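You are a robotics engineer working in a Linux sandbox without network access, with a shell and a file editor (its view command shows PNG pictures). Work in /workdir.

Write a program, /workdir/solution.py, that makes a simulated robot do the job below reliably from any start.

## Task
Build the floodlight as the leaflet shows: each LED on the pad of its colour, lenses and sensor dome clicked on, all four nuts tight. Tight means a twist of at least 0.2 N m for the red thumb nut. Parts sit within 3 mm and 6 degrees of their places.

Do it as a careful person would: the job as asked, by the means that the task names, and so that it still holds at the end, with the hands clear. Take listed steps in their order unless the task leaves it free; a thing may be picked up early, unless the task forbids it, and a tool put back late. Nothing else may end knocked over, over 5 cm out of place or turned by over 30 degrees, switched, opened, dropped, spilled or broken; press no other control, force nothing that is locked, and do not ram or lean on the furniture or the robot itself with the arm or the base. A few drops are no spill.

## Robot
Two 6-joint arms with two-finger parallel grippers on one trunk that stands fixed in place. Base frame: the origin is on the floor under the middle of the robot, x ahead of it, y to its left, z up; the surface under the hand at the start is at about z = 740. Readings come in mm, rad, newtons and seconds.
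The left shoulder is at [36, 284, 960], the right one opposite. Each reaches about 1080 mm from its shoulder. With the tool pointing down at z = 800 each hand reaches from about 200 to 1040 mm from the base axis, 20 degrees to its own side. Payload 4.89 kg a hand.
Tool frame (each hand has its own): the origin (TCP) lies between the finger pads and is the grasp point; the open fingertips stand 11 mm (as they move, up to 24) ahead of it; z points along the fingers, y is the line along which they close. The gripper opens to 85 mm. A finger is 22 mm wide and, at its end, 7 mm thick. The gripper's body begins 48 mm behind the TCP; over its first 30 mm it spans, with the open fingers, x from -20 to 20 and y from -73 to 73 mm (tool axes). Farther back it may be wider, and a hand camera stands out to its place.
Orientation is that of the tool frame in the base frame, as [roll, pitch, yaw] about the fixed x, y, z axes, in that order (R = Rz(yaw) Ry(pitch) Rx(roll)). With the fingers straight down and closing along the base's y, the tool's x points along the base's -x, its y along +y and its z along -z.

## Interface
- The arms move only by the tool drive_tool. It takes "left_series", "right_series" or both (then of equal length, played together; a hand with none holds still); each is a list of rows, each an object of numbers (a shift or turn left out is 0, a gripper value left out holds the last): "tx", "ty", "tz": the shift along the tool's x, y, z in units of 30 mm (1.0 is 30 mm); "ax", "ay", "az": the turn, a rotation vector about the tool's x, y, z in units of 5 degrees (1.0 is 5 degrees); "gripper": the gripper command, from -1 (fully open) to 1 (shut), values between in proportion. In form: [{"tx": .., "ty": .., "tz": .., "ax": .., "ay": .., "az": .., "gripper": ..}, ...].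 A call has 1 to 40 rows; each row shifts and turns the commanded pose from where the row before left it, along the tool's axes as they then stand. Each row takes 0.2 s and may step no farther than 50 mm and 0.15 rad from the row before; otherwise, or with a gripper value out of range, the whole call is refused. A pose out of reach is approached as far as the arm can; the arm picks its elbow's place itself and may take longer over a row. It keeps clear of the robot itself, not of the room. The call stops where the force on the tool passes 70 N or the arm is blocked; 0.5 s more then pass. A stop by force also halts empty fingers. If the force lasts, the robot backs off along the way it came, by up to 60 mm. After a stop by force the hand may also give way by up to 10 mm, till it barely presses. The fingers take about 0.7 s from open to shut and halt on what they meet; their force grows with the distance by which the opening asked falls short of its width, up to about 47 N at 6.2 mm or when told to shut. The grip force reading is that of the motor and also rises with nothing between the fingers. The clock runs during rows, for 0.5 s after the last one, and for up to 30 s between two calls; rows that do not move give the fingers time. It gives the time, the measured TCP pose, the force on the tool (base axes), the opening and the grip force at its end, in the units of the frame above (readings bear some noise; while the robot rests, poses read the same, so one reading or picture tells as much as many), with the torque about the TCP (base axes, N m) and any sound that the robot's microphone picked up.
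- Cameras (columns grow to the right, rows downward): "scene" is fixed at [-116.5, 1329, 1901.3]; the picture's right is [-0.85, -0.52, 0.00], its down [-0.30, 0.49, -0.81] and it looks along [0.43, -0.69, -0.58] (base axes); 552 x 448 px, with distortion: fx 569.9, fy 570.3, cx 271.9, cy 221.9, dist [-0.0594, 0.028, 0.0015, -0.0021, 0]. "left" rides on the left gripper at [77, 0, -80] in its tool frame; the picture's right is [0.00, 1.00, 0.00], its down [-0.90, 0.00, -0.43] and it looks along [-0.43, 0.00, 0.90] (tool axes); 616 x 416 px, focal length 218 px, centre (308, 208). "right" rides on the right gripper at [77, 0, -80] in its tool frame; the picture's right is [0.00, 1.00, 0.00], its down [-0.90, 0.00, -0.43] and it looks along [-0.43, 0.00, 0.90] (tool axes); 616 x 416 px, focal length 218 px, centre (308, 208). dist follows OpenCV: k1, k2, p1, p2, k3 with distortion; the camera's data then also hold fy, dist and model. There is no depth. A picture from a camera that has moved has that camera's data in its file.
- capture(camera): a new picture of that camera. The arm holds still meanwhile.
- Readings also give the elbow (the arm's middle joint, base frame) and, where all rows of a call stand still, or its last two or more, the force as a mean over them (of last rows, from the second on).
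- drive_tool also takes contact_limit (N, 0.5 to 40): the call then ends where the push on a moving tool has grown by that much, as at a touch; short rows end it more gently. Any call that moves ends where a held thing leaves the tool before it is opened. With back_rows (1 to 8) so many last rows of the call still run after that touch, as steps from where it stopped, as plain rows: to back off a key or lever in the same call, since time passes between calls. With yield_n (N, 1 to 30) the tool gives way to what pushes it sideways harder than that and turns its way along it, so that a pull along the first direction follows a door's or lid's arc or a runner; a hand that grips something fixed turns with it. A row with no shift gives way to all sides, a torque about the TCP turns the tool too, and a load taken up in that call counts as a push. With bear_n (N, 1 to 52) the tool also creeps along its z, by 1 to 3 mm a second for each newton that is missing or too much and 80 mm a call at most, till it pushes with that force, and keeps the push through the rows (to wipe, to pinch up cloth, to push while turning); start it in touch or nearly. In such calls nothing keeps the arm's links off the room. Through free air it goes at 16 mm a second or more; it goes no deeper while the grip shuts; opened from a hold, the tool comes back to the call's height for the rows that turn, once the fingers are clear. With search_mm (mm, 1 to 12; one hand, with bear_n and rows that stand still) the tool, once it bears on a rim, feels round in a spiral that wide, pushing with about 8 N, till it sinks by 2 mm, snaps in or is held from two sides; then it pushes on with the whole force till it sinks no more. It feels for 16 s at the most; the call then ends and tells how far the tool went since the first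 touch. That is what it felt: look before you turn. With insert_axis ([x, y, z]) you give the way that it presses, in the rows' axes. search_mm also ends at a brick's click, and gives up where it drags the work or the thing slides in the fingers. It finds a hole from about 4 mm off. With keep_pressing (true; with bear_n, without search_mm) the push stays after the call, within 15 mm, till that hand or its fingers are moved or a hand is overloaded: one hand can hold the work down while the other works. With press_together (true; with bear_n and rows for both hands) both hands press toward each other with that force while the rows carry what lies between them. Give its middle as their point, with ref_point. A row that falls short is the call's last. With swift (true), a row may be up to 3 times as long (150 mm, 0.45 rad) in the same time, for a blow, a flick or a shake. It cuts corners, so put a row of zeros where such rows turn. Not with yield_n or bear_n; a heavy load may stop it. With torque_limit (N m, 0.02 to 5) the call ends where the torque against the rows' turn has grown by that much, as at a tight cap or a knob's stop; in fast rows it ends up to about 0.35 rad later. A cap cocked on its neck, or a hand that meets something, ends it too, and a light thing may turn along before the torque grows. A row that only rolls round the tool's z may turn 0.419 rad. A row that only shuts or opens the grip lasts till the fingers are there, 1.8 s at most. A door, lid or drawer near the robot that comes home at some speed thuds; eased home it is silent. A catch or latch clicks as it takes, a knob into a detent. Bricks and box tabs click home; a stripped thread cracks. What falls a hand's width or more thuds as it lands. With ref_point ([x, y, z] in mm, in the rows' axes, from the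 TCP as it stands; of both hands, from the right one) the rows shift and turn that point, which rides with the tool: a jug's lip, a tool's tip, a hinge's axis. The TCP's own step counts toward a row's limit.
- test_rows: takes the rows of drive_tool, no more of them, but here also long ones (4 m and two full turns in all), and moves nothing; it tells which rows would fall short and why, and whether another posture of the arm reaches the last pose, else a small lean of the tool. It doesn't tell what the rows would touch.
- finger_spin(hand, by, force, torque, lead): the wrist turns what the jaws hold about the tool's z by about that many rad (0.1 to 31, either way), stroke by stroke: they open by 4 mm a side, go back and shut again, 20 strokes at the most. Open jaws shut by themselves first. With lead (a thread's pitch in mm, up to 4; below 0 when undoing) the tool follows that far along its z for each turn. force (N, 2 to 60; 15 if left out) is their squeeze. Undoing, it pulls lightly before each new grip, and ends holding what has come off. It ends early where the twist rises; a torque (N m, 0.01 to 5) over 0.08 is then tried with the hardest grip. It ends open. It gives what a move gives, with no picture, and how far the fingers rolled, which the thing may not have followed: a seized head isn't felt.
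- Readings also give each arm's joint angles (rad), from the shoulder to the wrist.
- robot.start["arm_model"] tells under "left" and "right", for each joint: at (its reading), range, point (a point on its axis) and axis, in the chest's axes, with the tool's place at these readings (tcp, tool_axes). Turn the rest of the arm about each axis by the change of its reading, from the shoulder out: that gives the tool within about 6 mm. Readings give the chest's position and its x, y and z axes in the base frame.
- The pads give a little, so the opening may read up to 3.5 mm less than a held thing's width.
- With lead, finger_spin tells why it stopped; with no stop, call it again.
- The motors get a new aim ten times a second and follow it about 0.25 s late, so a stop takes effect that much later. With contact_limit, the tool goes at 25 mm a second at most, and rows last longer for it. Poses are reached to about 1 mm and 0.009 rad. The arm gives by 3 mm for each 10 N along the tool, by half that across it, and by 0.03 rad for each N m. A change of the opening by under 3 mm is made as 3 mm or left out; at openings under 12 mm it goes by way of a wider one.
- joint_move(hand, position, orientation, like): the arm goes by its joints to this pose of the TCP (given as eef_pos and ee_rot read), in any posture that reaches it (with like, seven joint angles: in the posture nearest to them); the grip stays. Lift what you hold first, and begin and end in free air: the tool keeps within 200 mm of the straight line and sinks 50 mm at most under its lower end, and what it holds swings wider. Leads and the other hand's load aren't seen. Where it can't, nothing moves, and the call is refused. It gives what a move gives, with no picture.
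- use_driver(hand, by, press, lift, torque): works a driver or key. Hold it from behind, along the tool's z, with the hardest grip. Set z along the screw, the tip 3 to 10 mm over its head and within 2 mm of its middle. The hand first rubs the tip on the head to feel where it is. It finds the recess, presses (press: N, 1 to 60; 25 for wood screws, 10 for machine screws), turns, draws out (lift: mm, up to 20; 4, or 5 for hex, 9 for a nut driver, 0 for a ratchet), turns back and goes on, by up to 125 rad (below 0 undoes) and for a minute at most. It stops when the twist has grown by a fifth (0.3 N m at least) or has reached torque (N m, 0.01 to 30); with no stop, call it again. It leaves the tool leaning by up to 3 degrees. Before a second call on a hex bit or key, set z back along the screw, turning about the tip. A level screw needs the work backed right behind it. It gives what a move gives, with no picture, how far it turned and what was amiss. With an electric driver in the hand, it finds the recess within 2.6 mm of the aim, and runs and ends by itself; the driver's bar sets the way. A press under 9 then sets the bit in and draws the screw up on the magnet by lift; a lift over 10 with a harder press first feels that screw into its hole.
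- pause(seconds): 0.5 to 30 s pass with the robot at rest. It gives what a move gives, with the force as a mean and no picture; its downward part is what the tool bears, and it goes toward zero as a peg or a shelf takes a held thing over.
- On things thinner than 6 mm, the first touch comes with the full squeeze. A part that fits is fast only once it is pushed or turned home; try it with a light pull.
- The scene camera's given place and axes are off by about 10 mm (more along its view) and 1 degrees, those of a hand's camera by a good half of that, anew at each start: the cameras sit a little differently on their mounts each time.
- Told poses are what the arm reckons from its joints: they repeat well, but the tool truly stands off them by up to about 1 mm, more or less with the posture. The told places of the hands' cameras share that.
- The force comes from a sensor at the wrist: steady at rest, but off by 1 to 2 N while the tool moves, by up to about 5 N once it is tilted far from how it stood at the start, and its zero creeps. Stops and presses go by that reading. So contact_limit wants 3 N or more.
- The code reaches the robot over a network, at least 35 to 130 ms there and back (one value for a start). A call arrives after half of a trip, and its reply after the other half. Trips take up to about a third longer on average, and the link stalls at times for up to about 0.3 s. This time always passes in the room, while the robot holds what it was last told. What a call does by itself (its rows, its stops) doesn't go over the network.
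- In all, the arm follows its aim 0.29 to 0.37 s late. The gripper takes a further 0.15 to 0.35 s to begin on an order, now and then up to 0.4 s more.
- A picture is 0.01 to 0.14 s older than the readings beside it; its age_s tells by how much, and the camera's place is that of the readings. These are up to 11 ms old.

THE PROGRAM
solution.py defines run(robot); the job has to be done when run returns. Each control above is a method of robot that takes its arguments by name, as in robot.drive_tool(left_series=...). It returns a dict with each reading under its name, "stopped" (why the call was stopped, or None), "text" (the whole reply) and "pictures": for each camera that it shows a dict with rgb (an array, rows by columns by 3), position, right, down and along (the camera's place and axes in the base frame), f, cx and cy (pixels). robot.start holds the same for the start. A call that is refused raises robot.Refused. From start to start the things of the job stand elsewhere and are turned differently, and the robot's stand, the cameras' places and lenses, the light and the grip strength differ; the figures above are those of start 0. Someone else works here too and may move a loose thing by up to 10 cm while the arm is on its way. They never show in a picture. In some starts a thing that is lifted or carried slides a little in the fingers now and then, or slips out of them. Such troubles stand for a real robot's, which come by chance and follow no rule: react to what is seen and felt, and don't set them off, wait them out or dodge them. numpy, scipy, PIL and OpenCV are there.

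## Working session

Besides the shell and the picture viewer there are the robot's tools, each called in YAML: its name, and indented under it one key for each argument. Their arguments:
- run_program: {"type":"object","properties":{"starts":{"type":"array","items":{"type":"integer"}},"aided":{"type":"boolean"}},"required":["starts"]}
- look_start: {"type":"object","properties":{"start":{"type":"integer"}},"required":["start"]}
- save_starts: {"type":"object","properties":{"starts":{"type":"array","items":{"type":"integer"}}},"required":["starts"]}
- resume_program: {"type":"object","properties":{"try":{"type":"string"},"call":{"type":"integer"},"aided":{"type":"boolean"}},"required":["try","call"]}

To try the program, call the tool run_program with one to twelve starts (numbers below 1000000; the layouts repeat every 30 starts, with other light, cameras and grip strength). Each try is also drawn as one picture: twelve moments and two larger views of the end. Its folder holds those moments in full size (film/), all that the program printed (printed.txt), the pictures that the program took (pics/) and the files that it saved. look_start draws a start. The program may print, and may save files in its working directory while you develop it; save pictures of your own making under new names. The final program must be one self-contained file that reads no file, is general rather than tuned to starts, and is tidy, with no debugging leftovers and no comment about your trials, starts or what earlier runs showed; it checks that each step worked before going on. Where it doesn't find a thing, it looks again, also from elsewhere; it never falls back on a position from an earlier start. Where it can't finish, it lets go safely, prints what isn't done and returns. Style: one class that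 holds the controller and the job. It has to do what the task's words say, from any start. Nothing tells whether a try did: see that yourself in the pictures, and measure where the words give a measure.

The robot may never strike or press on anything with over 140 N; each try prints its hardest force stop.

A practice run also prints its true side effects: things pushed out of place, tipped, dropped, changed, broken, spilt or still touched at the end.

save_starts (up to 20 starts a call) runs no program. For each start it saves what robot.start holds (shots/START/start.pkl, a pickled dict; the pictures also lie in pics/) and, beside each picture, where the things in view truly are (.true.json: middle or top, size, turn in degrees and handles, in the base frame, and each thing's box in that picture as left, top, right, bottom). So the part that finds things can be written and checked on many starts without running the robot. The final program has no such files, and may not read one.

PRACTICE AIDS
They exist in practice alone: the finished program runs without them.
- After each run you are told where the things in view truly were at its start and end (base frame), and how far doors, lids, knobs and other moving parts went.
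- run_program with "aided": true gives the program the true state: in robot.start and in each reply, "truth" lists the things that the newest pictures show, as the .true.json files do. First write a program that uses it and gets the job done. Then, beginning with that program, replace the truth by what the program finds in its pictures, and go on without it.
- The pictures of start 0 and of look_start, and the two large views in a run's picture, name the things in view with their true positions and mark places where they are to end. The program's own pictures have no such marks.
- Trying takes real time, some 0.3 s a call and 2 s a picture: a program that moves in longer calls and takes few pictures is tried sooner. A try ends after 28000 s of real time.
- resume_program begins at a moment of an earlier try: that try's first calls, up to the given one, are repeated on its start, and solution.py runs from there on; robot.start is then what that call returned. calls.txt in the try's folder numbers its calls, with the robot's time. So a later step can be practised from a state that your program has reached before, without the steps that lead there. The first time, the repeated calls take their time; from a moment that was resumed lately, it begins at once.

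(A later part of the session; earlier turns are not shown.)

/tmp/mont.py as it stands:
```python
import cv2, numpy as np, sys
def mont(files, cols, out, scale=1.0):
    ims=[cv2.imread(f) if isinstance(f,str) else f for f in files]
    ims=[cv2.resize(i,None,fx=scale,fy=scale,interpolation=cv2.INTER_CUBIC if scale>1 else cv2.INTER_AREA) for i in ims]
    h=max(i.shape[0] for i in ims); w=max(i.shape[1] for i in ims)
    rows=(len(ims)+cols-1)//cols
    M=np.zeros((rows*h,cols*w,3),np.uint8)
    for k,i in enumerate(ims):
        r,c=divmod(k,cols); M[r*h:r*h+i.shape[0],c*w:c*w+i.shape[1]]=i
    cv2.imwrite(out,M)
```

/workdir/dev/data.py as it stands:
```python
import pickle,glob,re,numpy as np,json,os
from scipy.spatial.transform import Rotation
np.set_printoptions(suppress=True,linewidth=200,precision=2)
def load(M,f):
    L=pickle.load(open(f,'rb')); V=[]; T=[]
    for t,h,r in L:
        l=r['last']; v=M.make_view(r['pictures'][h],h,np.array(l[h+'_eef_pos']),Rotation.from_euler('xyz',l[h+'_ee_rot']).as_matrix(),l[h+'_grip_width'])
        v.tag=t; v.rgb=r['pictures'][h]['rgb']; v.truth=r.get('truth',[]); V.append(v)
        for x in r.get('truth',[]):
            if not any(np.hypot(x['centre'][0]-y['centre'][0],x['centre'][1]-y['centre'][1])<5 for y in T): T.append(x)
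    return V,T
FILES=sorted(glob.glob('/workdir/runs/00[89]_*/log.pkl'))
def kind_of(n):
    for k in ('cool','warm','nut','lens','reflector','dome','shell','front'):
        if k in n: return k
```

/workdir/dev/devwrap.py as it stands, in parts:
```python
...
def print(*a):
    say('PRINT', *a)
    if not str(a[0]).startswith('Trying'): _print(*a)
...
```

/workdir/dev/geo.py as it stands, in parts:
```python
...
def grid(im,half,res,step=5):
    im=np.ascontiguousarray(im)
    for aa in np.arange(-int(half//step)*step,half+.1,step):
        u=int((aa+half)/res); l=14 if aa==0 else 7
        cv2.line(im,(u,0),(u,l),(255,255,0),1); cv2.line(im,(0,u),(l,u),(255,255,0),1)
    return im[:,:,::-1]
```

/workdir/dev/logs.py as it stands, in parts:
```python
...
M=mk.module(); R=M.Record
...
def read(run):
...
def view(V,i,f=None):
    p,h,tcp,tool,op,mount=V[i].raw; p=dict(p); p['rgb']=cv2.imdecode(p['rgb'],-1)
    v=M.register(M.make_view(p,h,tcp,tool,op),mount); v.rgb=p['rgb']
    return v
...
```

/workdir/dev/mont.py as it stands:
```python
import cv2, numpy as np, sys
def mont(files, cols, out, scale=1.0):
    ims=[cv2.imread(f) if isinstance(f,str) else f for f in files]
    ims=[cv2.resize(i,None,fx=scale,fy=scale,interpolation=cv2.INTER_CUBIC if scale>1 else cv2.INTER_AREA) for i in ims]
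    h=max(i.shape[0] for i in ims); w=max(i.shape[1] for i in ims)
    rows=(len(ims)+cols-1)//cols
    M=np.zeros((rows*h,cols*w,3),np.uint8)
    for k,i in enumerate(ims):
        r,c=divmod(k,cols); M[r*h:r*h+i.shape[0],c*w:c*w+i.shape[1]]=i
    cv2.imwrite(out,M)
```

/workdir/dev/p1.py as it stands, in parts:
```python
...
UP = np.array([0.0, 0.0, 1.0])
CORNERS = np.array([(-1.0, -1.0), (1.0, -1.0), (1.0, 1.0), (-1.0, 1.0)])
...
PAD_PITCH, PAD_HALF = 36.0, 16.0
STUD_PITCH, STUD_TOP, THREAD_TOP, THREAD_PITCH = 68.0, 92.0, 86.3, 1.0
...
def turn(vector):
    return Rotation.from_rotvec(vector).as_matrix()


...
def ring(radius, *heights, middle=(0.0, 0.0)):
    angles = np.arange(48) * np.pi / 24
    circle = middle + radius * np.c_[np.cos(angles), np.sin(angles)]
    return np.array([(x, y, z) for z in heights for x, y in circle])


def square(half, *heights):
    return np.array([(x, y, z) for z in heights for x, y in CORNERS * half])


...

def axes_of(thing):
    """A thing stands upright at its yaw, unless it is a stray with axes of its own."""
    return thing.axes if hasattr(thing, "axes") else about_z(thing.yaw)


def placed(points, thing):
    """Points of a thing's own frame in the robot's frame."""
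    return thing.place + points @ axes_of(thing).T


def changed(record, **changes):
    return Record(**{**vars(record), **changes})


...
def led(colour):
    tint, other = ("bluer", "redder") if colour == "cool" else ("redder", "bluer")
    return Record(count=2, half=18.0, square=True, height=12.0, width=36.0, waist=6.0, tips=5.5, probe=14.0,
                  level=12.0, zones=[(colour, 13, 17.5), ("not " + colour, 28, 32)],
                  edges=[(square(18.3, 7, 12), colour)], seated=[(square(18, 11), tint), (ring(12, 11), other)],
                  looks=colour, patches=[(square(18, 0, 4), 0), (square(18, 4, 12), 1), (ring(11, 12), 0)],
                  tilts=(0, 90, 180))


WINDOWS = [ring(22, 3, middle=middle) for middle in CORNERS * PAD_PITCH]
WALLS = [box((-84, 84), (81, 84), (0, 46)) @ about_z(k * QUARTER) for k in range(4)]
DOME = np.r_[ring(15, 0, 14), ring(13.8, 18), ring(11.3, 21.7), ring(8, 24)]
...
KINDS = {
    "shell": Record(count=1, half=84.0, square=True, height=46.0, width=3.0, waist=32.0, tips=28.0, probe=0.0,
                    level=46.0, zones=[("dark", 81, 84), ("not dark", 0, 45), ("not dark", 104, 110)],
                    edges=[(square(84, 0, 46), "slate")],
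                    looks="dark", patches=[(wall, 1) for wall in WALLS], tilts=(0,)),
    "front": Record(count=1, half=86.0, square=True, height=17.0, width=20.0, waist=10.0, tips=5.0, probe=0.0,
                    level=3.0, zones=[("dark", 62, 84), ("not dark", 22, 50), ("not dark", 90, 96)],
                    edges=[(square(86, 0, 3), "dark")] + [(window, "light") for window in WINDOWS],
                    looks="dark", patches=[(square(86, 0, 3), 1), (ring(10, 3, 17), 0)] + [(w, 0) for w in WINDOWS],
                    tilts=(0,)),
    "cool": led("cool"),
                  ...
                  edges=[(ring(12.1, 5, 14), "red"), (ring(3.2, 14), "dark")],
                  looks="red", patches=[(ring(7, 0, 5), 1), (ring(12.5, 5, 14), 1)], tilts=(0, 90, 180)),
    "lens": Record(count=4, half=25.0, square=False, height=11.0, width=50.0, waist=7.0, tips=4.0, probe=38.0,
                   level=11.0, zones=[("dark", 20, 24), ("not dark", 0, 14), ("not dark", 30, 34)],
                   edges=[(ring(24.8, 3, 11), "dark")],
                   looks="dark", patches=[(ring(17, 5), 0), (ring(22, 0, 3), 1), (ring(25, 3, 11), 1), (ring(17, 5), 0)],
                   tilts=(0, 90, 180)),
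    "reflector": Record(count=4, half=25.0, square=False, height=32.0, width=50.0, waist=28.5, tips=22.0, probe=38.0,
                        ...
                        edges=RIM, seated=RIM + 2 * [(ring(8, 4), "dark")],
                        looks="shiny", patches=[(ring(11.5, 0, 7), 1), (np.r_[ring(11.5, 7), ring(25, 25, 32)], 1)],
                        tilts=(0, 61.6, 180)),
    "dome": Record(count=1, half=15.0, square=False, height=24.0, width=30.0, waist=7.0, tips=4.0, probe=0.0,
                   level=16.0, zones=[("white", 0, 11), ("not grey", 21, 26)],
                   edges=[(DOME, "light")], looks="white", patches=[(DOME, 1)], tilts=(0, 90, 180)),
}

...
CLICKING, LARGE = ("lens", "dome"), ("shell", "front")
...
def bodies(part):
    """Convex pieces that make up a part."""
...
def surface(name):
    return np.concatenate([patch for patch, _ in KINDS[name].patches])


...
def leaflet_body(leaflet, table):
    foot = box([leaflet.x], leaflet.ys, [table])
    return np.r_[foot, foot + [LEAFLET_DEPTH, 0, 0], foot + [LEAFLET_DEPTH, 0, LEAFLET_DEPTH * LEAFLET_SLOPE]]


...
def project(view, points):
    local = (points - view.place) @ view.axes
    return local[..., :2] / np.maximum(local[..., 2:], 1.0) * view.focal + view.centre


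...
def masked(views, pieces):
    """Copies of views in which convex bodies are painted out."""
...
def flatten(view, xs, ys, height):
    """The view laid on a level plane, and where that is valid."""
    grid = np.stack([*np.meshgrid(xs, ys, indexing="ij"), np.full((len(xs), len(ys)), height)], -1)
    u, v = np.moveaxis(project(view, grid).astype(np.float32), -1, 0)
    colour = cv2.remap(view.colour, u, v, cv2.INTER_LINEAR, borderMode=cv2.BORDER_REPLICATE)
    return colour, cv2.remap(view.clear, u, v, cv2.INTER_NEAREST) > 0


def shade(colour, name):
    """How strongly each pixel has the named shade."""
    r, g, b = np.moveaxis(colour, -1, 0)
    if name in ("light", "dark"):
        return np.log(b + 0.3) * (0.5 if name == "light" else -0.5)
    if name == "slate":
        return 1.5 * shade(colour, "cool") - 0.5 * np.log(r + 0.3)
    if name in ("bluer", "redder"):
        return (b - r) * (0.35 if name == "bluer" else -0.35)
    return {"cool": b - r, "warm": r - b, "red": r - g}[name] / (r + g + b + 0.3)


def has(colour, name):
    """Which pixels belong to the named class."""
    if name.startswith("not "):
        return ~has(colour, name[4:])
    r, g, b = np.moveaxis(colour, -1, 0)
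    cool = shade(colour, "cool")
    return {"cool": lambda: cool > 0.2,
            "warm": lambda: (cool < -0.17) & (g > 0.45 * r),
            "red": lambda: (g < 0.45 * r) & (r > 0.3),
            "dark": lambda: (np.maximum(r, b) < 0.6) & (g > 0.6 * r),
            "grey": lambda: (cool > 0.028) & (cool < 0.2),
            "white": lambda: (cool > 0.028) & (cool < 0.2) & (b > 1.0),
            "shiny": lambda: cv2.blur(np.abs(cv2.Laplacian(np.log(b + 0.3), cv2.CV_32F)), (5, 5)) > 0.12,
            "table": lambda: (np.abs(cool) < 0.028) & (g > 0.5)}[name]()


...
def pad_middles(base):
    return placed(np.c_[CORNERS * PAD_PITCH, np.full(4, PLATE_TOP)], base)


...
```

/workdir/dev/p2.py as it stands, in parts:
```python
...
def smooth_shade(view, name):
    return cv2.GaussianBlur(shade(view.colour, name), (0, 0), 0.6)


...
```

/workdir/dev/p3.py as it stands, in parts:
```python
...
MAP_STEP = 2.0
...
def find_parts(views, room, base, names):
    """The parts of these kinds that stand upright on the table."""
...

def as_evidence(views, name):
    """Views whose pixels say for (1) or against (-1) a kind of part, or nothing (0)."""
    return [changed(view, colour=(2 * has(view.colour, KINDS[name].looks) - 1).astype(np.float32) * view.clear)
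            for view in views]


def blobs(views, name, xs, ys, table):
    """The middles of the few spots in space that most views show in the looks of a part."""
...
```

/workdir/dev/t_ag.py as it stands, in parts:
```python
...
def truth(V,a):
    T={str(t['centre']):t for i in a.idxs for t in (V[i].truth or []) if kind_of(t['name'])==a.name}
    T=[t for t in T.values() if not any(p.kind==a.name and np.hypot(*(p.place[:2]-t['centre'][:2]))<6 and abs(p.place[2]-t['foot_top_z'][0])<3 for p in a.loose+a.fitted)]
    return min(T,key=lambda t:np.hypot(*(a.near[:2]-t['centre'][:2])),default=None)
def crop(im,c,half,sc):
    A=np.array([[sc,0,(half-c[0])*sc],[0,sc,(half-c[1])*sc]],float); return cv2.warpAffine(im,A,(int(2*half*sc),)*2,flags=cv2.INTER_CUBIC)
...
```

```bash
cd /workdir/dev && cat logs.py t_ag.py ev.sh; ls ../runs | tail -5; ls ../runs/021_start90 | head -20; du -sh ../runs
```

```text
import pickle,glob,cv2,numpy as np,sys,types
import mk
from mont import mont
np.set_printoptions(suppress=True,linewidth=200,precision=2)
M=mk.module(); R=M.Record
A=[]
def read(run):
    L=[e for f in sorted(glob.glob(f'/workdir/runs/{run}/log*.pkl')) for e in pickle.load(open(f,'rb'))]; V={}; F=[]; A.clear()
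    for e in L:
        if e[0]=='view':
            _,i,h,p,tcp,tool,op,mount,truth,call,cur=e
            V[i]=R(raw=(p,h,tcp,tool,op,mount),truth=truth,call=call,cur=cur,hand=h,tcp=tcp)
        elif e[0]=='again': A.append(R(idxs=e[1],name=e[2],near=e[3],loose=e[4],fitted=e[5],room=e[6],base=e[7],res=e[8]))
        else: F.append(R(idx=e[1],edges=e[2],guess=e[3],span=e[4],swing=e[5],res=e[6],cur=e[7]))
    return V,F
def view(V,i,f=None):
    p,h,tcp,tool,op,mount=V[i].raw; p=dict(p); p['rgb']=cv2.imdecode(p['rgb'],-1)
    v=M.register(M.make_view(p,h,tcp,tool,op),mount); v.rgb=p['rgb']
    return v
def draw(v,edges,f,half=32,sc=5,text='',at=None):
    c=M.project(v,M.placed(np.concatenate([b for b,_ in edges]).mean(0),f) if at is None else at); A=np.array([[sc,0,(half-c[0])*sc],[0,sc,(half-c[1])*sc]],float)
    im=cv2.warpAffine(v.rgb[:,:,::-1],A,(int(2*half*sc),)*2,flags=cv2.INTER_CUBIC)
    for t in M.outlines([v],edges,f):
        for p in M.project(v,M.placed(t.points,f))[::2]: cv2.circle(im,tuple((A@[*p,1]).round().astype(int).tolist()),1,(0,255,0),-1)
    cv2.putText(im,text,(3,15),0,0.5,(0,255,255),1); return im
if __name__=='__main__':
    V,F=read(sys.argv[1]); ims=[]; half=int(sys.argv[2])
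    for a in sys.argv[3:]:
        i=int(a.rstrip('c')); fs=[f for f in F if f.idx==i]; f=fs[0] if a.endswith('c') else fs[-1]
        ims.append(draw(view(V,i),f.edges,f.res,half,160/half if half<60 else 240/half,'%d %.2f'%(i,f.res.score)))
    mont(ims,4 if half<60 else 3,'m.png')
from logs import *
from data import kind_of
def truth(V,a):
    T={str(t['centre']):t for i in a.idxs for t in (V[i].truth or []) if kind_of(t['name'])==a.name}
    T=[t for t in T.values() if not any(p.kind==a.name and np.hypot(*(p.place[:2]-t['centre'][:2]))<6 and abs(p.place[2]-t['foot_top_z'][0])<3 for p in a.loose+a.fitted)]
    return min(T,key=lambda t:np.hypot(*(a.near[:2]-t['centre'][:2])),default=None)
def crop(im,c,half,sc):
    A=np.array([[sc,0,(half-c[0])*sc],[0,sc,(half-c[1])*sc]],float); return cv2.warpAffine(im,A,(int(2*half*sc),)*2,flags=cv2.INTER_CUBIC)
if __name__=='__main__':
    ims=[]
    for arg in sys.argv[1:]:
        run,i=arg.split(':'); V,F=read(run); a=[a for a in A if a.idxs[0]==int(i)][0]; t=truth(V,a)
        vs=[view(V,i) for i in a.idxs]; at=np.array(t['centre']) if t else a.near
        ims+=[crop(v.rgb[:,:,::-1],M.project(v,at),50,2.6) for v in vs]
    mont(ims,5,'m.png')
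#!/bin/bash
# events of a run
grep -E "INJECT|again|^!|> shift_aside|> fasten|< check False" /workdir/runs/$1/trace.txt | grep -v '^PRINT' | sed -e 's/\.0\b//g' -e 's/\(\.[0-9]\)[0-9]\b/\1/g' -e 's/, /,/g' -e 's/near \[[^]]*\] //' | cut -c1-${2:-170}
020_start85
020_start89
021_start90
021_start91
021_start92
calls.txt
film
film.png
log00.pkl
log01.pkl
log02.pkl
log03.pkl
log04.pkl
log05.pkl
log06.pkl
log07.pkl
pics
printed.txt
solution.py
trace.txt
1.3G	../runs
```

```bash
cd /workdir/dev && cat > mkcases.py <<'E'
from t_ag import *
import os
os.makedirs('cases',exist_ok=True)
for run in sys.argv[1:]:
    V,F=read(run)
    for a in A:
        t=truth(V,a)
        pickle.dump((a,{i:V[i] for i in a.idxs},t),open(f'cases/{run.replace("_start","_")}_{a.idxs[0]:03d}_{a.name}.pkl','wb'))
        r=a.res
        print(run[4:],a.idxs[0],a.name,t and (t['centre'],t.get('tilt'),t['foot_top_z']),'res',r and np.round(getattr(r,'middle',r.place)))
E
python mkcases.py 021_start90 021_start91 021_start92; python - <<'E'
import pickle,glob,sys
sys.path.insert(0,'/workdir/dev')
f=sorted(glob.glob('/workdir/dev/cases/*reflector.pkl'))[1]
print(pickle.load(open(f,'rb'))[2])
E
cat mk.py mont.py
```

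```text
start90 40 cool ([654.0, 243.0, 746.0], 0, [740.0, 752.0]) res [655. 243. 744.]
start90 45 cool ([654.0, 243.0, 746.0], 0, [740.0, 752.0]) res [655. 243. 740.]
start90 59 warm ([631.0, 14.0, 780.0], 11, [770.0, 791.0]) res [632.  14. 781.]
start90 65 warm ([393.0, 31.0, 746.0], 0, [740.0, 752.0]) res [394.  31. 740.]
start90 73 warm ([438.0, 13.0, 746.0], 0, [740.0, 752.0]) res [438.  12. 745.]
start90 78 warm ([438.0, 13.0, 746.0], 0, [740.0, 752.0]) res [438.  13. 740.]
start90 97 reflector ([671.0, 169.0, 758.0], 61, [722.0, 794.0]) res None
start90 114 reflector ([671.0, 169.0, 758.0], 61, [722.0, 794.0]) res None
start90 119 reflector ([671.0, 169.0, 758.0], 61, [722.0, 794.0]) res None
start90 124 reflector ([671.0, 169.0, 758.0], 61, [722.0, 794.0]) res None
start90 130 reflector ([671.0, 169.0, 758.0], 61, [722.0, 794.0]) res None
start90 147 reflector ([671.0, 169.0, 758.0], 61, [722.0, 794.0]) res None
start90 152 reflector ([671.0, 169.0, 758.0], 61, [722.0, 794.0]) res None
start90 157 reflector ([671.0, 169.0, 758.0], 61, [722.0, 794.0]) res None
start90 163 reflector ([671.0, 169.0, 758.0], 61, [722.0, 794.0]) res None
start90 180 reflector ([671.0, 169.0, 758.0], 61, [722.0, 794.0]) res None
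start90 185 reflector ([671.0, 169.0, 758.0], 61, [722.0, 794.0]) res None
start90 190 reflector ([671.0, 169.0, 758.0], 61, [722.0, 794.0]) res None
start90 196 reflector ([671.0, 169.0, 758.0], 61, [722.0, 794.0]) res None
start90 213 reflector ([671.0, 169.0, 758.0], 61, [722.0, 794.0]) res None
start90 218 reflector ([671.0, 169.0, 758.0], 61, [722.0, 794.0]) res None
start90 223 reflector ([671.0, 169.0, 758.0], 61, [722.0, 794.0]) res None
start90 229 reflector ([671.0, 169.0, 758.0], 61, [722.0, 794.0]) res None
start90 246 reflector ([671.0, 169.0, 758.0], 61, [722.0, 794.0]) res None
start90 251 reflector ([671.0, 169.0, 758.0], 61, [722.0, 794.0]) res None
start90 256 reflector ([671.0, 169.0, 758.0], 61, [722.0, 794.0]) res None
start90 262 reflector ([671.0, 169.0, 758.0], 61, [722.0, 794.0]) res None
start90 279 reflector ([671.0, 169.0, 758.0], 61, [722.0, 794.0]) res None
start90 284 reflector ([671.0, 169.0, 758.0], 61, [722.0, 794.0]) res None
start90 289 reflector ([671.0, 169.0, 758.0], 61, [722.0, 794.0]) res None
start90 295 reflector ([671.0, 169.0, 758.0], 61, [722.0, 794.0]) res None
start90 312 reflector ([671.0, 169.0, 758.0], 61, [722.0, 794.0]) res None
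start90 317 reflector ([671.0, 169.0, 758.0], 61, [722.0, 794.0]) res None
start90 322 reflector ([671.0, 169.0, 758.0], 61, [722.0, 794.0]) res None
start90 328 reflector ([671.0, 169.0, 758.0], 61, [722.0, 794.0]) res None
start90 345 reflector ([671.0, 169.0, 758.0], 61, [722.0, 794.0]) res None
start90 350 reflector ([671.0, 169.0, 758.0], 61, [722.0, 794.0]) res None
start90 355 reflector ([671.0, 169.0, 758.0], 61, [722.0, 794.0]) res None
start90 361 reflector ([671.0, 169.0, 758.0], 61, [722.0, 794.0]) res None
start90 378 reflector ([671.0, 169.0, 758.0], 61, [722.0, 794.0]) res None
start90 383 reflector ([671.0, 169.0, 758.0], 61, [722.0, 794.0]) res None
start90 388 reflector ([671.0, 169.0, 758.0], 61, [722.0, 794.0]) res None
start91 27 warm ([593.0, 64.0, 746.0], 0, [740.0, 752.0]) res [594.  64. 740.]
start91 34 warm ([629.0, 102.0, 746.0], 0, [740.0, 752.0]) res [630. 101. 740.]
start91 42 warm ([644.0, 72.0, 758.0], 90, [740.0, 776.0]) res [645.  72. 757.]
start91 47 warm ([644.0, 72.0, 758.0], 90, [740.0, 776.0]) res [645.  72. 757.]
start91 53 warm ([577.0, 74.0, 746.0], 0, [740.0, 752.0]) res [577.  73. 740.]
start91 66 cool ([607.0, 46.0, 746.0], 0, [740.0, 752.0]) res [608.  46. 740.]
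start91 99 reflector ([865.0, 407.0, 756.0], 180, [740.0, 772.0]) res [867. 405. 756.]
start91 104 reflector ([865.0, 407.0, 756.0], 180, [740.0, 772.0]) res [867. 405. 756.]
start91 110 reflector ([642.0, 211.0, 758.0], 61, [721.0, 795.0]) res [644. 210. 758.]
start91 116 reflector ([648.0, 209.0, 756.0], 0, [740.0, 772.0]) res [649. 209. 740.]
start91 124 reflector ([636.0, 164.0, 756.0], 0, [740.0, 772.0]) res [637. 164. 740.]
start91 129 reflector ([636.0, 164.0, 756.0], 0, [740.0, 772.0]) res [637. 164. 740.]
start91 158 lens ([693.0, -124.0, 745.0], 180, [740.0, 751.0]) res [ 694. -124.  745.]
start91 163 lens ([693.0, -124.0, 745.0], 180, [740.0, 751.0]) res [ 693. -124.  745.]
start91 169 lens ([470.0, -178.0, 765.0], 90, [731.0, 799.0]) res [ 303. -214.  858.]
start91 174 lens ([470.0, -178.0, 765.0], 90, [731.0, 799.0]) res [ 157. -148.  783.]
start91 179 lens ([470.0, -178.0, 765.0], 90, [731.0, 799.0]) res [ 159. -197.  765.]
start91 184 lens ([470.0, -178.0, 765.0], 90, [731.0, 799.0]) res [ 161. -209.  765.]
start92 28 warm ([675.0, 3.0, 780.0], 11, [770.0, 789.0]) res [676.   3. 781.]
start92 33 warm ([675.0, 3.0, 780.0], 11, [770.0, 789.0]) res [675.   3. 780.]
start92 39 warm ([675.0, 5.0, 779.0], 10, [770.0, 788.0]) res [676.   5. 780.]
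start92 45 warm ([441.0, -136.0, 746.0], 0, [740.0, 752.0]) res [ 441. -135.  741.]
start92 68 warm ([450.0, -119.0, 746.0], 0, [740.0, 752.0]) res [ 450. -118.  741.]
start92 73 warm ([450.0, -119.0, 746.0], 0, [740.0, 752.0]) res [ 450. -119.  741.]
start92 80 warm ([375.0, -72.0, 746.0], 0, [740.0, 752.0]) res [375. -72. 746.]
start92 85 warm ([375.0, -72.0, 746.0], 0, [740.0, 752.0]) res [375. -72. 741.]
start92 104 reflector ([722.0, 123.0, 758.0], 61, [720.0, 795.0]) res [728. 118. 758.]
start92 109 reflector ([722.0, 123.0, 758.0], 61, [720.0, 795.0]) res [726. 113. 758.]
start92 116 shell ([658.0, 250.0, 763.0], 0, [740.0, 786.0]) res [659. 249. 741.]
start92 123 reflector ([722.0, 123.0, 758.0], 61, [720.0, 795.0]) res [725. 112. 761.]
start92 128 reflector ([722.0, 123.0, 758.0], 61, [720.0, 795.0]) res [725. 113. 761.]
start92 133 reflector ([722.0, 123.0, 758.0], 61, [720.0, 795.0]) res [728. 113. 758.]
start92 138 reflector ([722.0, 123.0, 758.0], 61, [720.0, 795.0]) res [728. 113. 758.]
start92 143 reflector ([722.0, 123.0, 758.0], 61, [720.0, 795.0]) res [725. 111. 762.]
start92 148 reflector ([722.0, 123.0, 758.0], 61, [720.0, 795.0]) res [728. 113. 758.]
start92 153 reflector ([722.0, 123.0, 758.0], 61, [720.0, 795.0]) res [725. 112. 760.]
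{'name': 'flood reflector', 'centre': [671.0, 169.0, 758.0], 'size': [50.0, 50.0, 32.0], 'yaw': 177.0, 'tilt': 61, 'foot_top_z': [722.0, 794.0]}
import sys,types,os
D=os.path.dirname(os.path.abspath(__file__))
def source(n=9): return ''.join(open(f'{D}/p{k}.py').read() for k in range(1,n+1) if os.path.exists(f'{D}/p{k}.py'))
def module(n=9):
    M=types.ModuleType('M'); exec(compile(source(n),'solution.py','exec'),M.__dict__); return M
import cv2, numpy as np, sys
def mont(files, cols, out, scale=1.0):
    ims=[cv2.imread(f) if isinstance(f,str) else f for f in files]
    ims=[cv2.resize(i,None,fx=scale,fy=scale,interpolation=cv2.INTER_CUBIC if scale>1 else cv2.INTER_AREA) for i in ims]
    h=max(i.shape[0] for i in ims); w=max(i.shape[1] for i in ims)
    rows=(len(ims)+cols-1)//cols
    M=np.zeros((rows*h,cols*w,3),np.uint8)
    for k,i in enumerate(ims):
        r,c=divmod(k,cols); M[r*h:r*h+i.shape[0],c*w:c*w+i.shape[1]]=i
    cv2.imwrite(out,M)
```

```bash
cd /workdir/dev && cd cases && for i in 147 152 157 163 180 185 190 196 213 218 223 229 246 251 256 262 279 284 289 295 312 317 322 328 345 350 355 361 378 383 388; do rm 021_90_${i}_reflector.pkl; done; for i in 128 133 138 143 148 153; do rm 021_92_${i}_reflector.pkl; done; cd .. && mkdir -p old2 && cp p?.py old2/ && python - <<'E'
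import re
s=open('p1.py').read()
s=s.replace('''def axes_of(thing):''','''def lathe(*profile, square=False, middle=(0.0, 0.0)):
    """The mesh of a round or square body. Its profile runs from the underside round the outside to the top,
    as (half width, height, whether the band up to the next point has the part's looks)."""
    halves, heights, marked = np.array(profile, float).T
    outline = ring(1, 0)[::2]
    outline /= np.linalg.norm(outline, np.inf if square else 2, axis=1, keepdims=True)
    return Record(points=halves[:, None, None] * outline + heights[:, None, None] * UP + [*middle, 0],
                  marked=marked[:-1, None] > 0)


def axes_of(thing):''')
s=s.replace('''looks=colour, patches=[(square(18, 0, 4), 0), (square(18, 4, 12), 1), (ring(11, 12), 0)],
                  tilts=(0, 90, 180))''','''looks=colour,
                  meshes=[lathe((0, 0, 0), (18, 0, 0), (18, 4, 1), (18, 12, 1), (11, 12, 0), square=True),
                          lathe((11, 12, 0), (0, 12, 0))])''')
s=s.replace('''looks="dark", patches=[(wall, 1) for wall in WALLS], tilts=(0,)),''','''looks="dark", meshes=[lathe((84, 0, 1), (84, 46, 1), (81, 46, 1), (81, 0, 0), square=True)]),''')
s=s.replace('''looks="dark", patches=[(square(86, 0, 3), 1), (ring(10, 3, 17), 0)] + [(w, 0) for w in WINDOWS],
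                    tilts=(0,)),''','''looks="dark",
                    meshes=[lathe((86, 3, 1), (62, 3, 0), square=True), lathe((10, 3, 0), (10, 17, 0), (0, 17, 0)),
                            *(lathe((22, 3, 0), (0, 3, 0), middle=middle) for middle in CORNERS * PAD_PITCH)]),''')
s=s.replace('''looks="red", patches=[(ring(7, 0, 5), 1), (ring(12.5, 5, 14), 1)], tilts=(0, 90, 180)),''','''looks="red",
                  meshes=[lathe((3, 0, 1), (7, 0, 1), (7, 5, 1), (12.5, 5, 1), (12.5, 14, 1), (3, 14, 0))]),''')
s=s.replace('''looks="dark", patches=[(ring(17, 5), 0), (ring(22, 0, 3), 1), (ring(25, 3, 11), 1), (ring(17, 5), 0)],
                   tilts=(0, 90, 180)),''','''looks="dark",
                   meshes=[lathe((17, 0, 1), (22, 0, 1), (22, 3, 1), (25, 3, 1), (25, 11, 1), (19, 11, 0))]),''')
s=s.replace('''looks="shiny", patches=[(ring(11.5, 0, 7), 1), (np.r_[ring(11.5, 7), ring(25, 25, 32)], 1)],
                        tilts=(0, 61.6, 180)),''','''looks="shiny",
                        meshes=[lathe((0, 0, 1), (11.5, 0, 1), (11.5, 7, 1), (25, 25, 1), (25, 32, 1), (0, 32, 0))]),''')
s=s.replace('''looks="white", patches=[(DOME, 1)], tilts=(0, 90, 180)),''','''looks="white",
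                   meshes=[lathe((0, 0, 1), (15, 0, 1), (15, 14, 1), (11.3, 21.7, 1), (0, 25, 0))]),''')
s=s.replace('''    return np.concatenate([patch for patch, _ in KINDS[name].patches])''','''    return np.concatenate([mesh.points.reshape(-1, 3) for mesh in KINDS[name].meshes])''')
open('p1.py','w').write(s)
E
cat > t_show.py <<'E'
from t_ag import *
ims=[]
half=int(sys.argv[1])
for arg in sys.argv[2:]:
    a,V,t=pickle.load(open(glob.glob(f'cases/*{arg}*')[0],'rb')); vs=[view(V,i) for i in a.idxs]; at=np.array(t['centre']) if t else a.res.place
    ims+=[crop(v.rgb[:,:,::-1],M.project(v,at),half,130/half) for v in vs]
mont(ims,5,'m.png')
E
python t_show.py 40 91_158 91_169 91_042 91_110
```

```text
(no output)
```

View /workdir/dev/m.png

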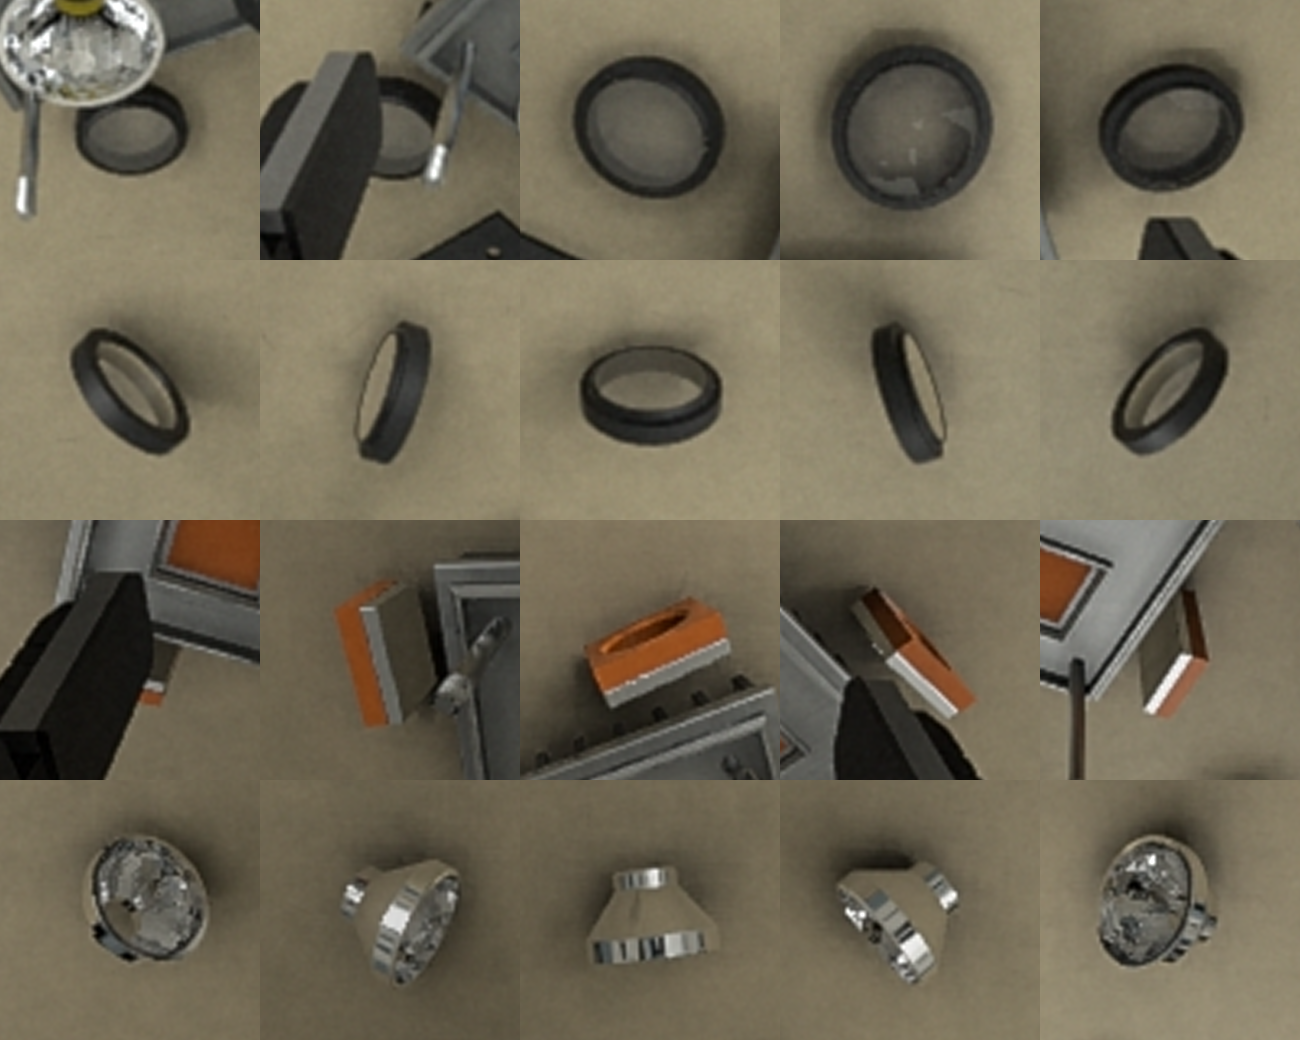

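```bash
cd /workdir/dev && python - <<'E'
s=open('p1.py').read()
s=s.replace("lathe((17, 0, 1), (22, 0, 1), (22, 3, 1), (25, 3, 1), (25, 11, 1), (19, 11, 0))","lathe((22, 0, 1), (22, 3, 1), (25, 3, 1), (25, 11, 1), (19, 11, 0), (21, 0, 0))")
s=s.replace("(11.5, 7, 1), (25, 25, 1)","(11.5, 7, 0), (25, 25, 1)")
s=s.replace('''"shiny": lambda: cv2.blur(np.abs(cv2.Laplacian(np.log(b + 0.3), cv2.CV_32F)), (5, 5)) > 0.12,''','''"shiny": lambda: blurred(np.abs(np.log((b + 0.3) / blurred(b + 0.3, 2))), 2) > 0.05,''')
s=s.replace('''def shade(colour, name):''','''def blurred(image, sigma):
    return cv2.GaussianBlur(image, (0, 0), sigma)


def shade(colour, name):''')
open('p1.py','w').write(s)
s=open('p2.py').read()
s=s.replace("return cv2.GaussianBlur(shade(view.colour, name), (0, 0), 0.6)","return blurred(shade(view.colour, name), 0.6)")
open('p2.py','w').write(s)
s=open('p3.py').read()
i=s.index('def as_evidence')
s=s[:i]+'''def blobs(views, name, near, span, room):
    """The middles of the few spots over the table that most views show in the looks of a part."""
    xs, ys = (np.arange(max(low, c - span), min(high, c + span), MAP_STEP)
              for (low, high), c in zip((room.xs, room.ys), np.clip(near[:2], *zip(room.xs, room.ys))))
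    size = int(2 * KINDS[name].half / MAP_STEP) | 1
    views = [changed(view, colour=has(view.colour, KINDS[name].looks).astype(np.float32)) for view in views]
    heights = room.table + np.arange(6, STUD_TOP + 25, 8)
    votes = []
    for height in heights:
        laid = [flatten(view, xs, ys, height) for view in views]
        share = sum(looks * valid for looks, valid in laid) / (sum(valid for _, valid in laid) + 1.0)
        votes.append(cv2.blur(share ** 3, (size, size), borderType=cv2.BORDER_CONSTANT))
    best, level = np.max(votes, axis=0), np.argmax(votes, axis=0)
    for _ in range(4):
        i, j = np.unravel_index(blurred(best, size / 8).argmax(), best.shape)
        if best[i, j] > 0.003:
            yield np.array([xs[i], ys[j], heights[level[i, j]]])
        cv2.circle(best, (int(j), int(i)), int(0.7 * size), 0, -1)


def evidence(view, name):
    """For each pixel: whether it has a part's looks (1) or not (-1), and the direction of an edge there,
    as a vector of twice its angle."""
    logs = blurred(np.log(view.colour + 0.15), 0.5)
    edges = ((cv2.Sobel(logs, -1, 0, 1) - 1j * cv2.Sobel(logs, -1, 1, 0)) ** 2).mean(-1)
    edges /= (np.abs(edges) + blurred(np.abs(edges), 1.5)) / 2 + EF
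    layers = [2.0 * has(view.colour, KINDS[name].looks) - 1, edges.real, edges.imag]
    return (np.dstack(layers) * view.clear[..., None]).astype(np.float32)


def agreement(views, name, places, axes):
    """For each pose of a part: the length of its edges that the evidence bears out, their whole length in sight,
    and the area that has the right looks less the area that has not."""
    def read(image, at):
        rows = at.reshape(len(at), -1)
        return cv2.remap(image, rows.real, rows.imag, cv2.INTER_LINEAR).reshape(*at.shape, -1)

    matched = length = area = 0
    for mesh in KINDS[name].meshes:
        points = places[:, None] + mesh.points.reshape(-1, 3) @ np.swapaxes(axes, 1, 2)
        for view in views:
            corners = project(view, points).astype(np.float32).view(np.complex64).reshape(-1, *mesh.points.shape[:2])
            beside = np.roll(corners, 1, 2)
            faces = ((beside[:, 1:] - corners[:, :-1]).conj() * (corners[:, 1:] - beside[:, :-1])).imag / 2
            middles = (corners + beside) / 2
            looks = read(view.evidence, (middles[:, 1:] + middles[:, :-1]) / 2)[..., 0]
            area = area + (faces.clip(0) * mesh.marked * looks).sum((1, 2))
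            facing = np.pad(faces > 0, ((0, 0), (1, 1), (0, 0)))
            one, other = faces > 0, np.roll(faces > 0, -1, 2)
            for start, end, shown in ((corners, beside, facing[:, 1:] | facing[:, :-1]),
                                      (corners[:, 1:], corners[:, :-1], one != other)):
                run, (looks, *edge) = end - start, np.moveaxis(read(view.evidence, (start + end) / 2), -1, 0)
                along = run ** 2 / (np.abs(run) + 1e-6)
                matched = matched + ((along.real * edge[0] + along.imag * edge[1]) * shown).sum((1, 2))
                length = length + (np.abs(run) * (looks != 0) * shown).sum((1, 2))
    return matched, length, area


EF, RW, LW = 0.05, 0.15, 0.1
STAGES = ((1000, 12, 5.0, 3.0), (150, 25, 3.0, 2.0), (40, 40, 1.5, 1.0), (12, 50, 0.7, 0.5))


def find_stray(views, name, spots, table):
    """The pose that agrees best with the views, by random steps from ever fewer guesses round some spots."""
    def rated(middles, axes):
        places = middles - axes[..., 2] * kind.height / 2
        floor = table - (axes[:, 2] @ surface(name).T).min(1)
        places[:, 2] = np.where(resting, floor, np.maximum(places[:, 2], floor))
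        matched, length, area = agreement(views, name, places, axes)
        return Record(middle=places + axes[..., 2] * kind.height / 2, axes=axes, place=places,
                      score=matched - LW * length + RW * area, share=matched / (length + 1))

    kind, random = KINDS[name], np.random.default_rng(0)
    tilts = np.radians((0, 10, 20, 30) if name in LARGE else (0, 30, 60, 90, 135, 180))
    spot, resting, yaw, tilt = (grid.ravel() for grid in np.meshgrid(
        range(len(spots)), (True, False), np.radians(np.arange(0, 360, 24)), tilts))
    sharp, best = [evidence(view, name) for view in views], None
    middles, axes = np.array(spots)[spot], Rotation.from_euler("ZYZ", np.c_[yaw, tilt, 2 * yaw]).as_matrix()
    for keep, steps, reach, sigma in STAGES:
        views = [changed(view, evidence=blurred(image, sigma)) for view, image in zip(views, sharp)]
        if best:
            kept = np.argsort(-best.score)[:keep]
            middles, axes, resting = best.middle[kept], best.axes[kept], resting[kept]
        best = rated(middles, axes)
        for _ in range(steps):
            step = reach * random.normal(size=(len(axes), 6)) * (random.random((len(axes), 6)) < 0.4)
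            trial = rated(best.middle + step[:, :3], turn(step[:, 3:] / kind.half) @ best.axes)
            better = trial.score > best.score
            for key, values in vars(best).items():
                values[better] = getattr(trial, key)[better]
    return Record(kind=name, **{key: values[best.score.argmax()] for key, values in vars(best).items()})


def lookalikes(name, parts, room, base):
    """Convex bodies of the known things that might be taken for a kind of part."""
    looks = KINDS[name].looks
    pieces = [placed(body, part) for part in parts if looks in (KINDS[part.kind].looks, "shiny") for body in bodies(part)]
    pieces += [middle + square(PAD_HALF, 0) for middle, colour in zip(pad_middles(base), base.pads) if colour == looks]
    return pieces + [leaflet_body(room.leaflet, room.table)]


def find_again(views, name, near, known, room, base):
    """A part that lies in any way near a place and is none of the known bodies, or None."""
    kind, views = KINDS[name], masked(views, known)
    spots = list(blobs(views, name, near, 170, room))
    spots += [part.place + UP * kind.height / 2 for part in find_parts(views, room, base, [name])]
    part = find_stray(views, name, spots, room.table) if spots else None
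    return part
'''
open('p3.py','w').write(s)
E
cat > t_st.py <<'E'
from t_ag import *
import time
from multiprocessing import Pool
cv2.setNumThreads(1)
pats=[a for a in sys.argv[1:] if '=' not in a] or ['']
for a in sys.argv[1:]:
    if '=' in a: exec(a,M.__dict__)
def one(f):
    a,V,t=pickle.load(open(f,'rb')); vs=[view(V,i) for i in a.idxs]; t0=time.process_time()
    vs=M.masked(vs,M.lookalikes(a.name,a.loose+a.fitted,a.room,a.base))
    spots=list(M.blobs(vs,a.name,a.near,170,a.room))+[p.place+M.UP*M.KINDS[a.name].height/2 for p in M.find_parts(vs,a.room,a.base,[a.name])]
    r=M.find_stray(vs,a.name,spots,a.room.table) if spots else None
    o=f[6:-4]
    if t: o+=' off %3.0f spot %s T %3s z%3.0f'%(np.hypot(*(a.near[:2]-t['centre'][:2])),min([(int(np.linalg.norm(s-t['centre'])),k) for k,s in enumerate(spots)],default=None),t.get('tilt'),t['centre'][2]-740)
    if r:
        o+=' | tilt %3.0f'%np.degrees(np.arccos(min(r.axes[2,2],1)))+(' d %.1f'%np.linalg.norm(r.middle-t['centre']) if t else ' at %s'%r.middle.round())+' sc %.0f sh %.2f %.0fs'%(r.score,r.share,time.process_time()-t0)
        pickle.dump(r,open('/tmp/res_'+f[6:],'wb'))
    return o
if __name__=='__main__':
    with Pool(2) as p:
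        for o in p.imap(one,[f for q in pats for f in sorted(glob.glob(f'cases/*{q}*'))]): print(o,flush=True)
E
OMP_NUM_THREADS=1 OPENBLAS_NUM_THREADS=1 python t_st.py
```

```text
021_90_040_cool off  83 spot (0, 4) T   0 z  6 | tilt   2 d 1.2 sc 1806 sh 0.78 2s
021_90_045_cool off   1 spot (0, 0) T   0 z  6 | tilt   2 d 1.3 sc 1785 sh 0.77 2s
021_90_059_warm off  50 spot (6, 0) T  11 z 40 | tilt  10 d 0.9 sc 1944 sh 0.67 1s
021_90_065_warm off   2 spot (1, 0) T   0 z  6 | tilt   2 d 1.3 sc 1731 sh 0.73 2s
021_90_073_warm off  81 spot (0, 4) T   0 z  6 | tilt   0 d 0.9 sc 1668 sh 0.72 2s
021_90_078_warm off   2 spot (0, 0) T   0 z  6 | tilt   1 d 0.7 sc 1737 sh 0.74 2s
021_90_097_reflector off 103 spot (4, 0) T  61 z 18 | tilt  42 d 3.2 sc 864 sh 0.12 1s
021_90_114_reflector off   3 spot (4, 0) T  61 z 18 | tilt  59 d 0.9 sc 1156 sh 0.48 2s
021_90_119_reflector off 464 spot (431, 2) T  61 z 18 | tilt 104 d 566.7 sc 428 sh 0.33 1s
021_90_124_reflector off 542 spot (507, 0) T  61 z 18 | tilt  97 d 590.9 sc 169 sh 0.08 1s
021_90_130_reflector off 103 spot (4, 0) T  61 z 18 | tilt  47 d 2.6 sc 872 sh 0.14 1s
021_91_027_warm off  38 spot (1, 0) T   0 z  6 | tilt   2 d 0.9 sc 1547 sh 0.75 2s
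021_91_034_warm off  52 spot (0, 0) T   0 z  6 | tilt   1 d 1.2 sc 1540 sh 0.74 2s
021_91_042_warm off 110 spot (12, 0) T  90 z 18 | tilt  92 d 0.4 sc 906 sh 0.73 1s
021_91_047_warm off   7 spot (13, 0) T  90 z 18 | tilt  91 d 0.3 sc 1079 sh 0.78 1s
021_91_053_warm off   2 spot (0, 4) T   0 z  6 | tilt   1 d 0.5 sc 1570 sh 0.76 2s
021_91_066_cool off  32 spot (0, 0) T   0 z  6 | tilt   1 d 1.0 sc 1663 sh 0.81 2s
021_91_099_reflector off 120 spot (11, 0) T 180 z 16 | tilt 180 d 0.7 sc 799 sh 0.59 2s
021_91_104_reflector off   3 spot (10, 0) T 180 z 16 | tilt 178 d 1.3 sc 959 sh 0.57 1s
021_91_110_reflector off   8 spot (7, 0) T  61 z 18 | tilt  16 d 4.8 sc 900 sh 0.18 1s
021_91_116_reflector off   2 spot (0, 4) T   0 z 16 | tilt   4 d 1.3 sc 1649 sh 0.65 2s
021_91_124_reflector off  90 spot (0, 4) T   0 z 16 | tilt   1 d 1.0 sc 1704 sh 0.67 2s
021_91_129_reflector off   1 spot (0, 4) T   0 z 16 | tilt   5 d 1.5 sc 1657 sh 0.67 2s
021_91_158_lens off 105 spot (0, 4) T 180 z  5 | tilt 177 d 1.9 sc 1636 sh 0.70 1s
021_91_163_lens off   1 spot (0, 4) T 180 z  5 | tilt 179 d 2.3 sc 1894 sh 0.80 1s
021_91_169_lens off   2 spot (5, 0) T  90 z 25 | tilt  91 d 0.9 sc 1576 sh 0.72 1s
021_91_174_lens off 168 spot (13, 0) T  90 z 25 | tilt  91 d 0.6 sc 1425 sh 0.72 1s
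021_91_179_lens off 317 spot (6, 0) T  90 z 25 | tilt  91 d 1.0 sc 1809 sh 0.72 1s
021_91_184_lens off 317 spot (13, 0) T  90 z 25 | tilt  91 d 0.8 sc 2165 sh 0.77 1s
021_92_028_warm off  65 spot (2, 0) T  11 z 40 | tilt  12 d 0.4 sc 1670 sh 0.72 1s
021_92_033_warm off   3 spot (2, 0) T  11 z 40 | tilt  12 d 1.2 sc 1705 sh 0.72 1s
021_92_039_warm off   7 spot (7, 0) T  10 z 39 | tilt   9 d 1.5 sc 1652 sh 0.72 1s
021_92_045_warm off   1 spot (0, 4) T   0 z  6 | tilt   2 d 1.6 sc 1606 sh 0.75 2s
021_92_068_warm off  83 spot (0, 0) T   0 z  6 | tilt   2 d 1.3 sc 1545 sh 0.71 2s
021_92_073_warm off   1 spot (0, 4) T   0 z  6 | tilt   2 d 1.6 sc 1591 sh 0.75 2s
021_92_080_warm off  88 spot (0, 4) T   0 z  6 | tilt   1 d 1.2 sc 1473 sh 0.73 2s
021_92_085_warm off   2 spot (0, 4) T   0 z  6 | tilt   3 d 1.5 sc 1585 sh 0.74 2s
021_92_104_reflector off  73 spot (7, 0) T  61 z 18 | tilt   1 d 8.3 sc 1033 sh 0.21 1s
021_92_109_reflector off  12 spot (9, 0) T  61 z 18 | tilt  15 d 11.0 sc 1049 sh 0.19 1s
021_92_116_shell off  53 spot (1, 4) T   0 z 23 | tilt   0 d 1.1 sc 9698 sh 0.78 3s
021_92_123_reflector off  15 spot (9, 0) T  61 z 18 | tilt  21 d 9.9 sc 1018 sh 0.23 1s
```

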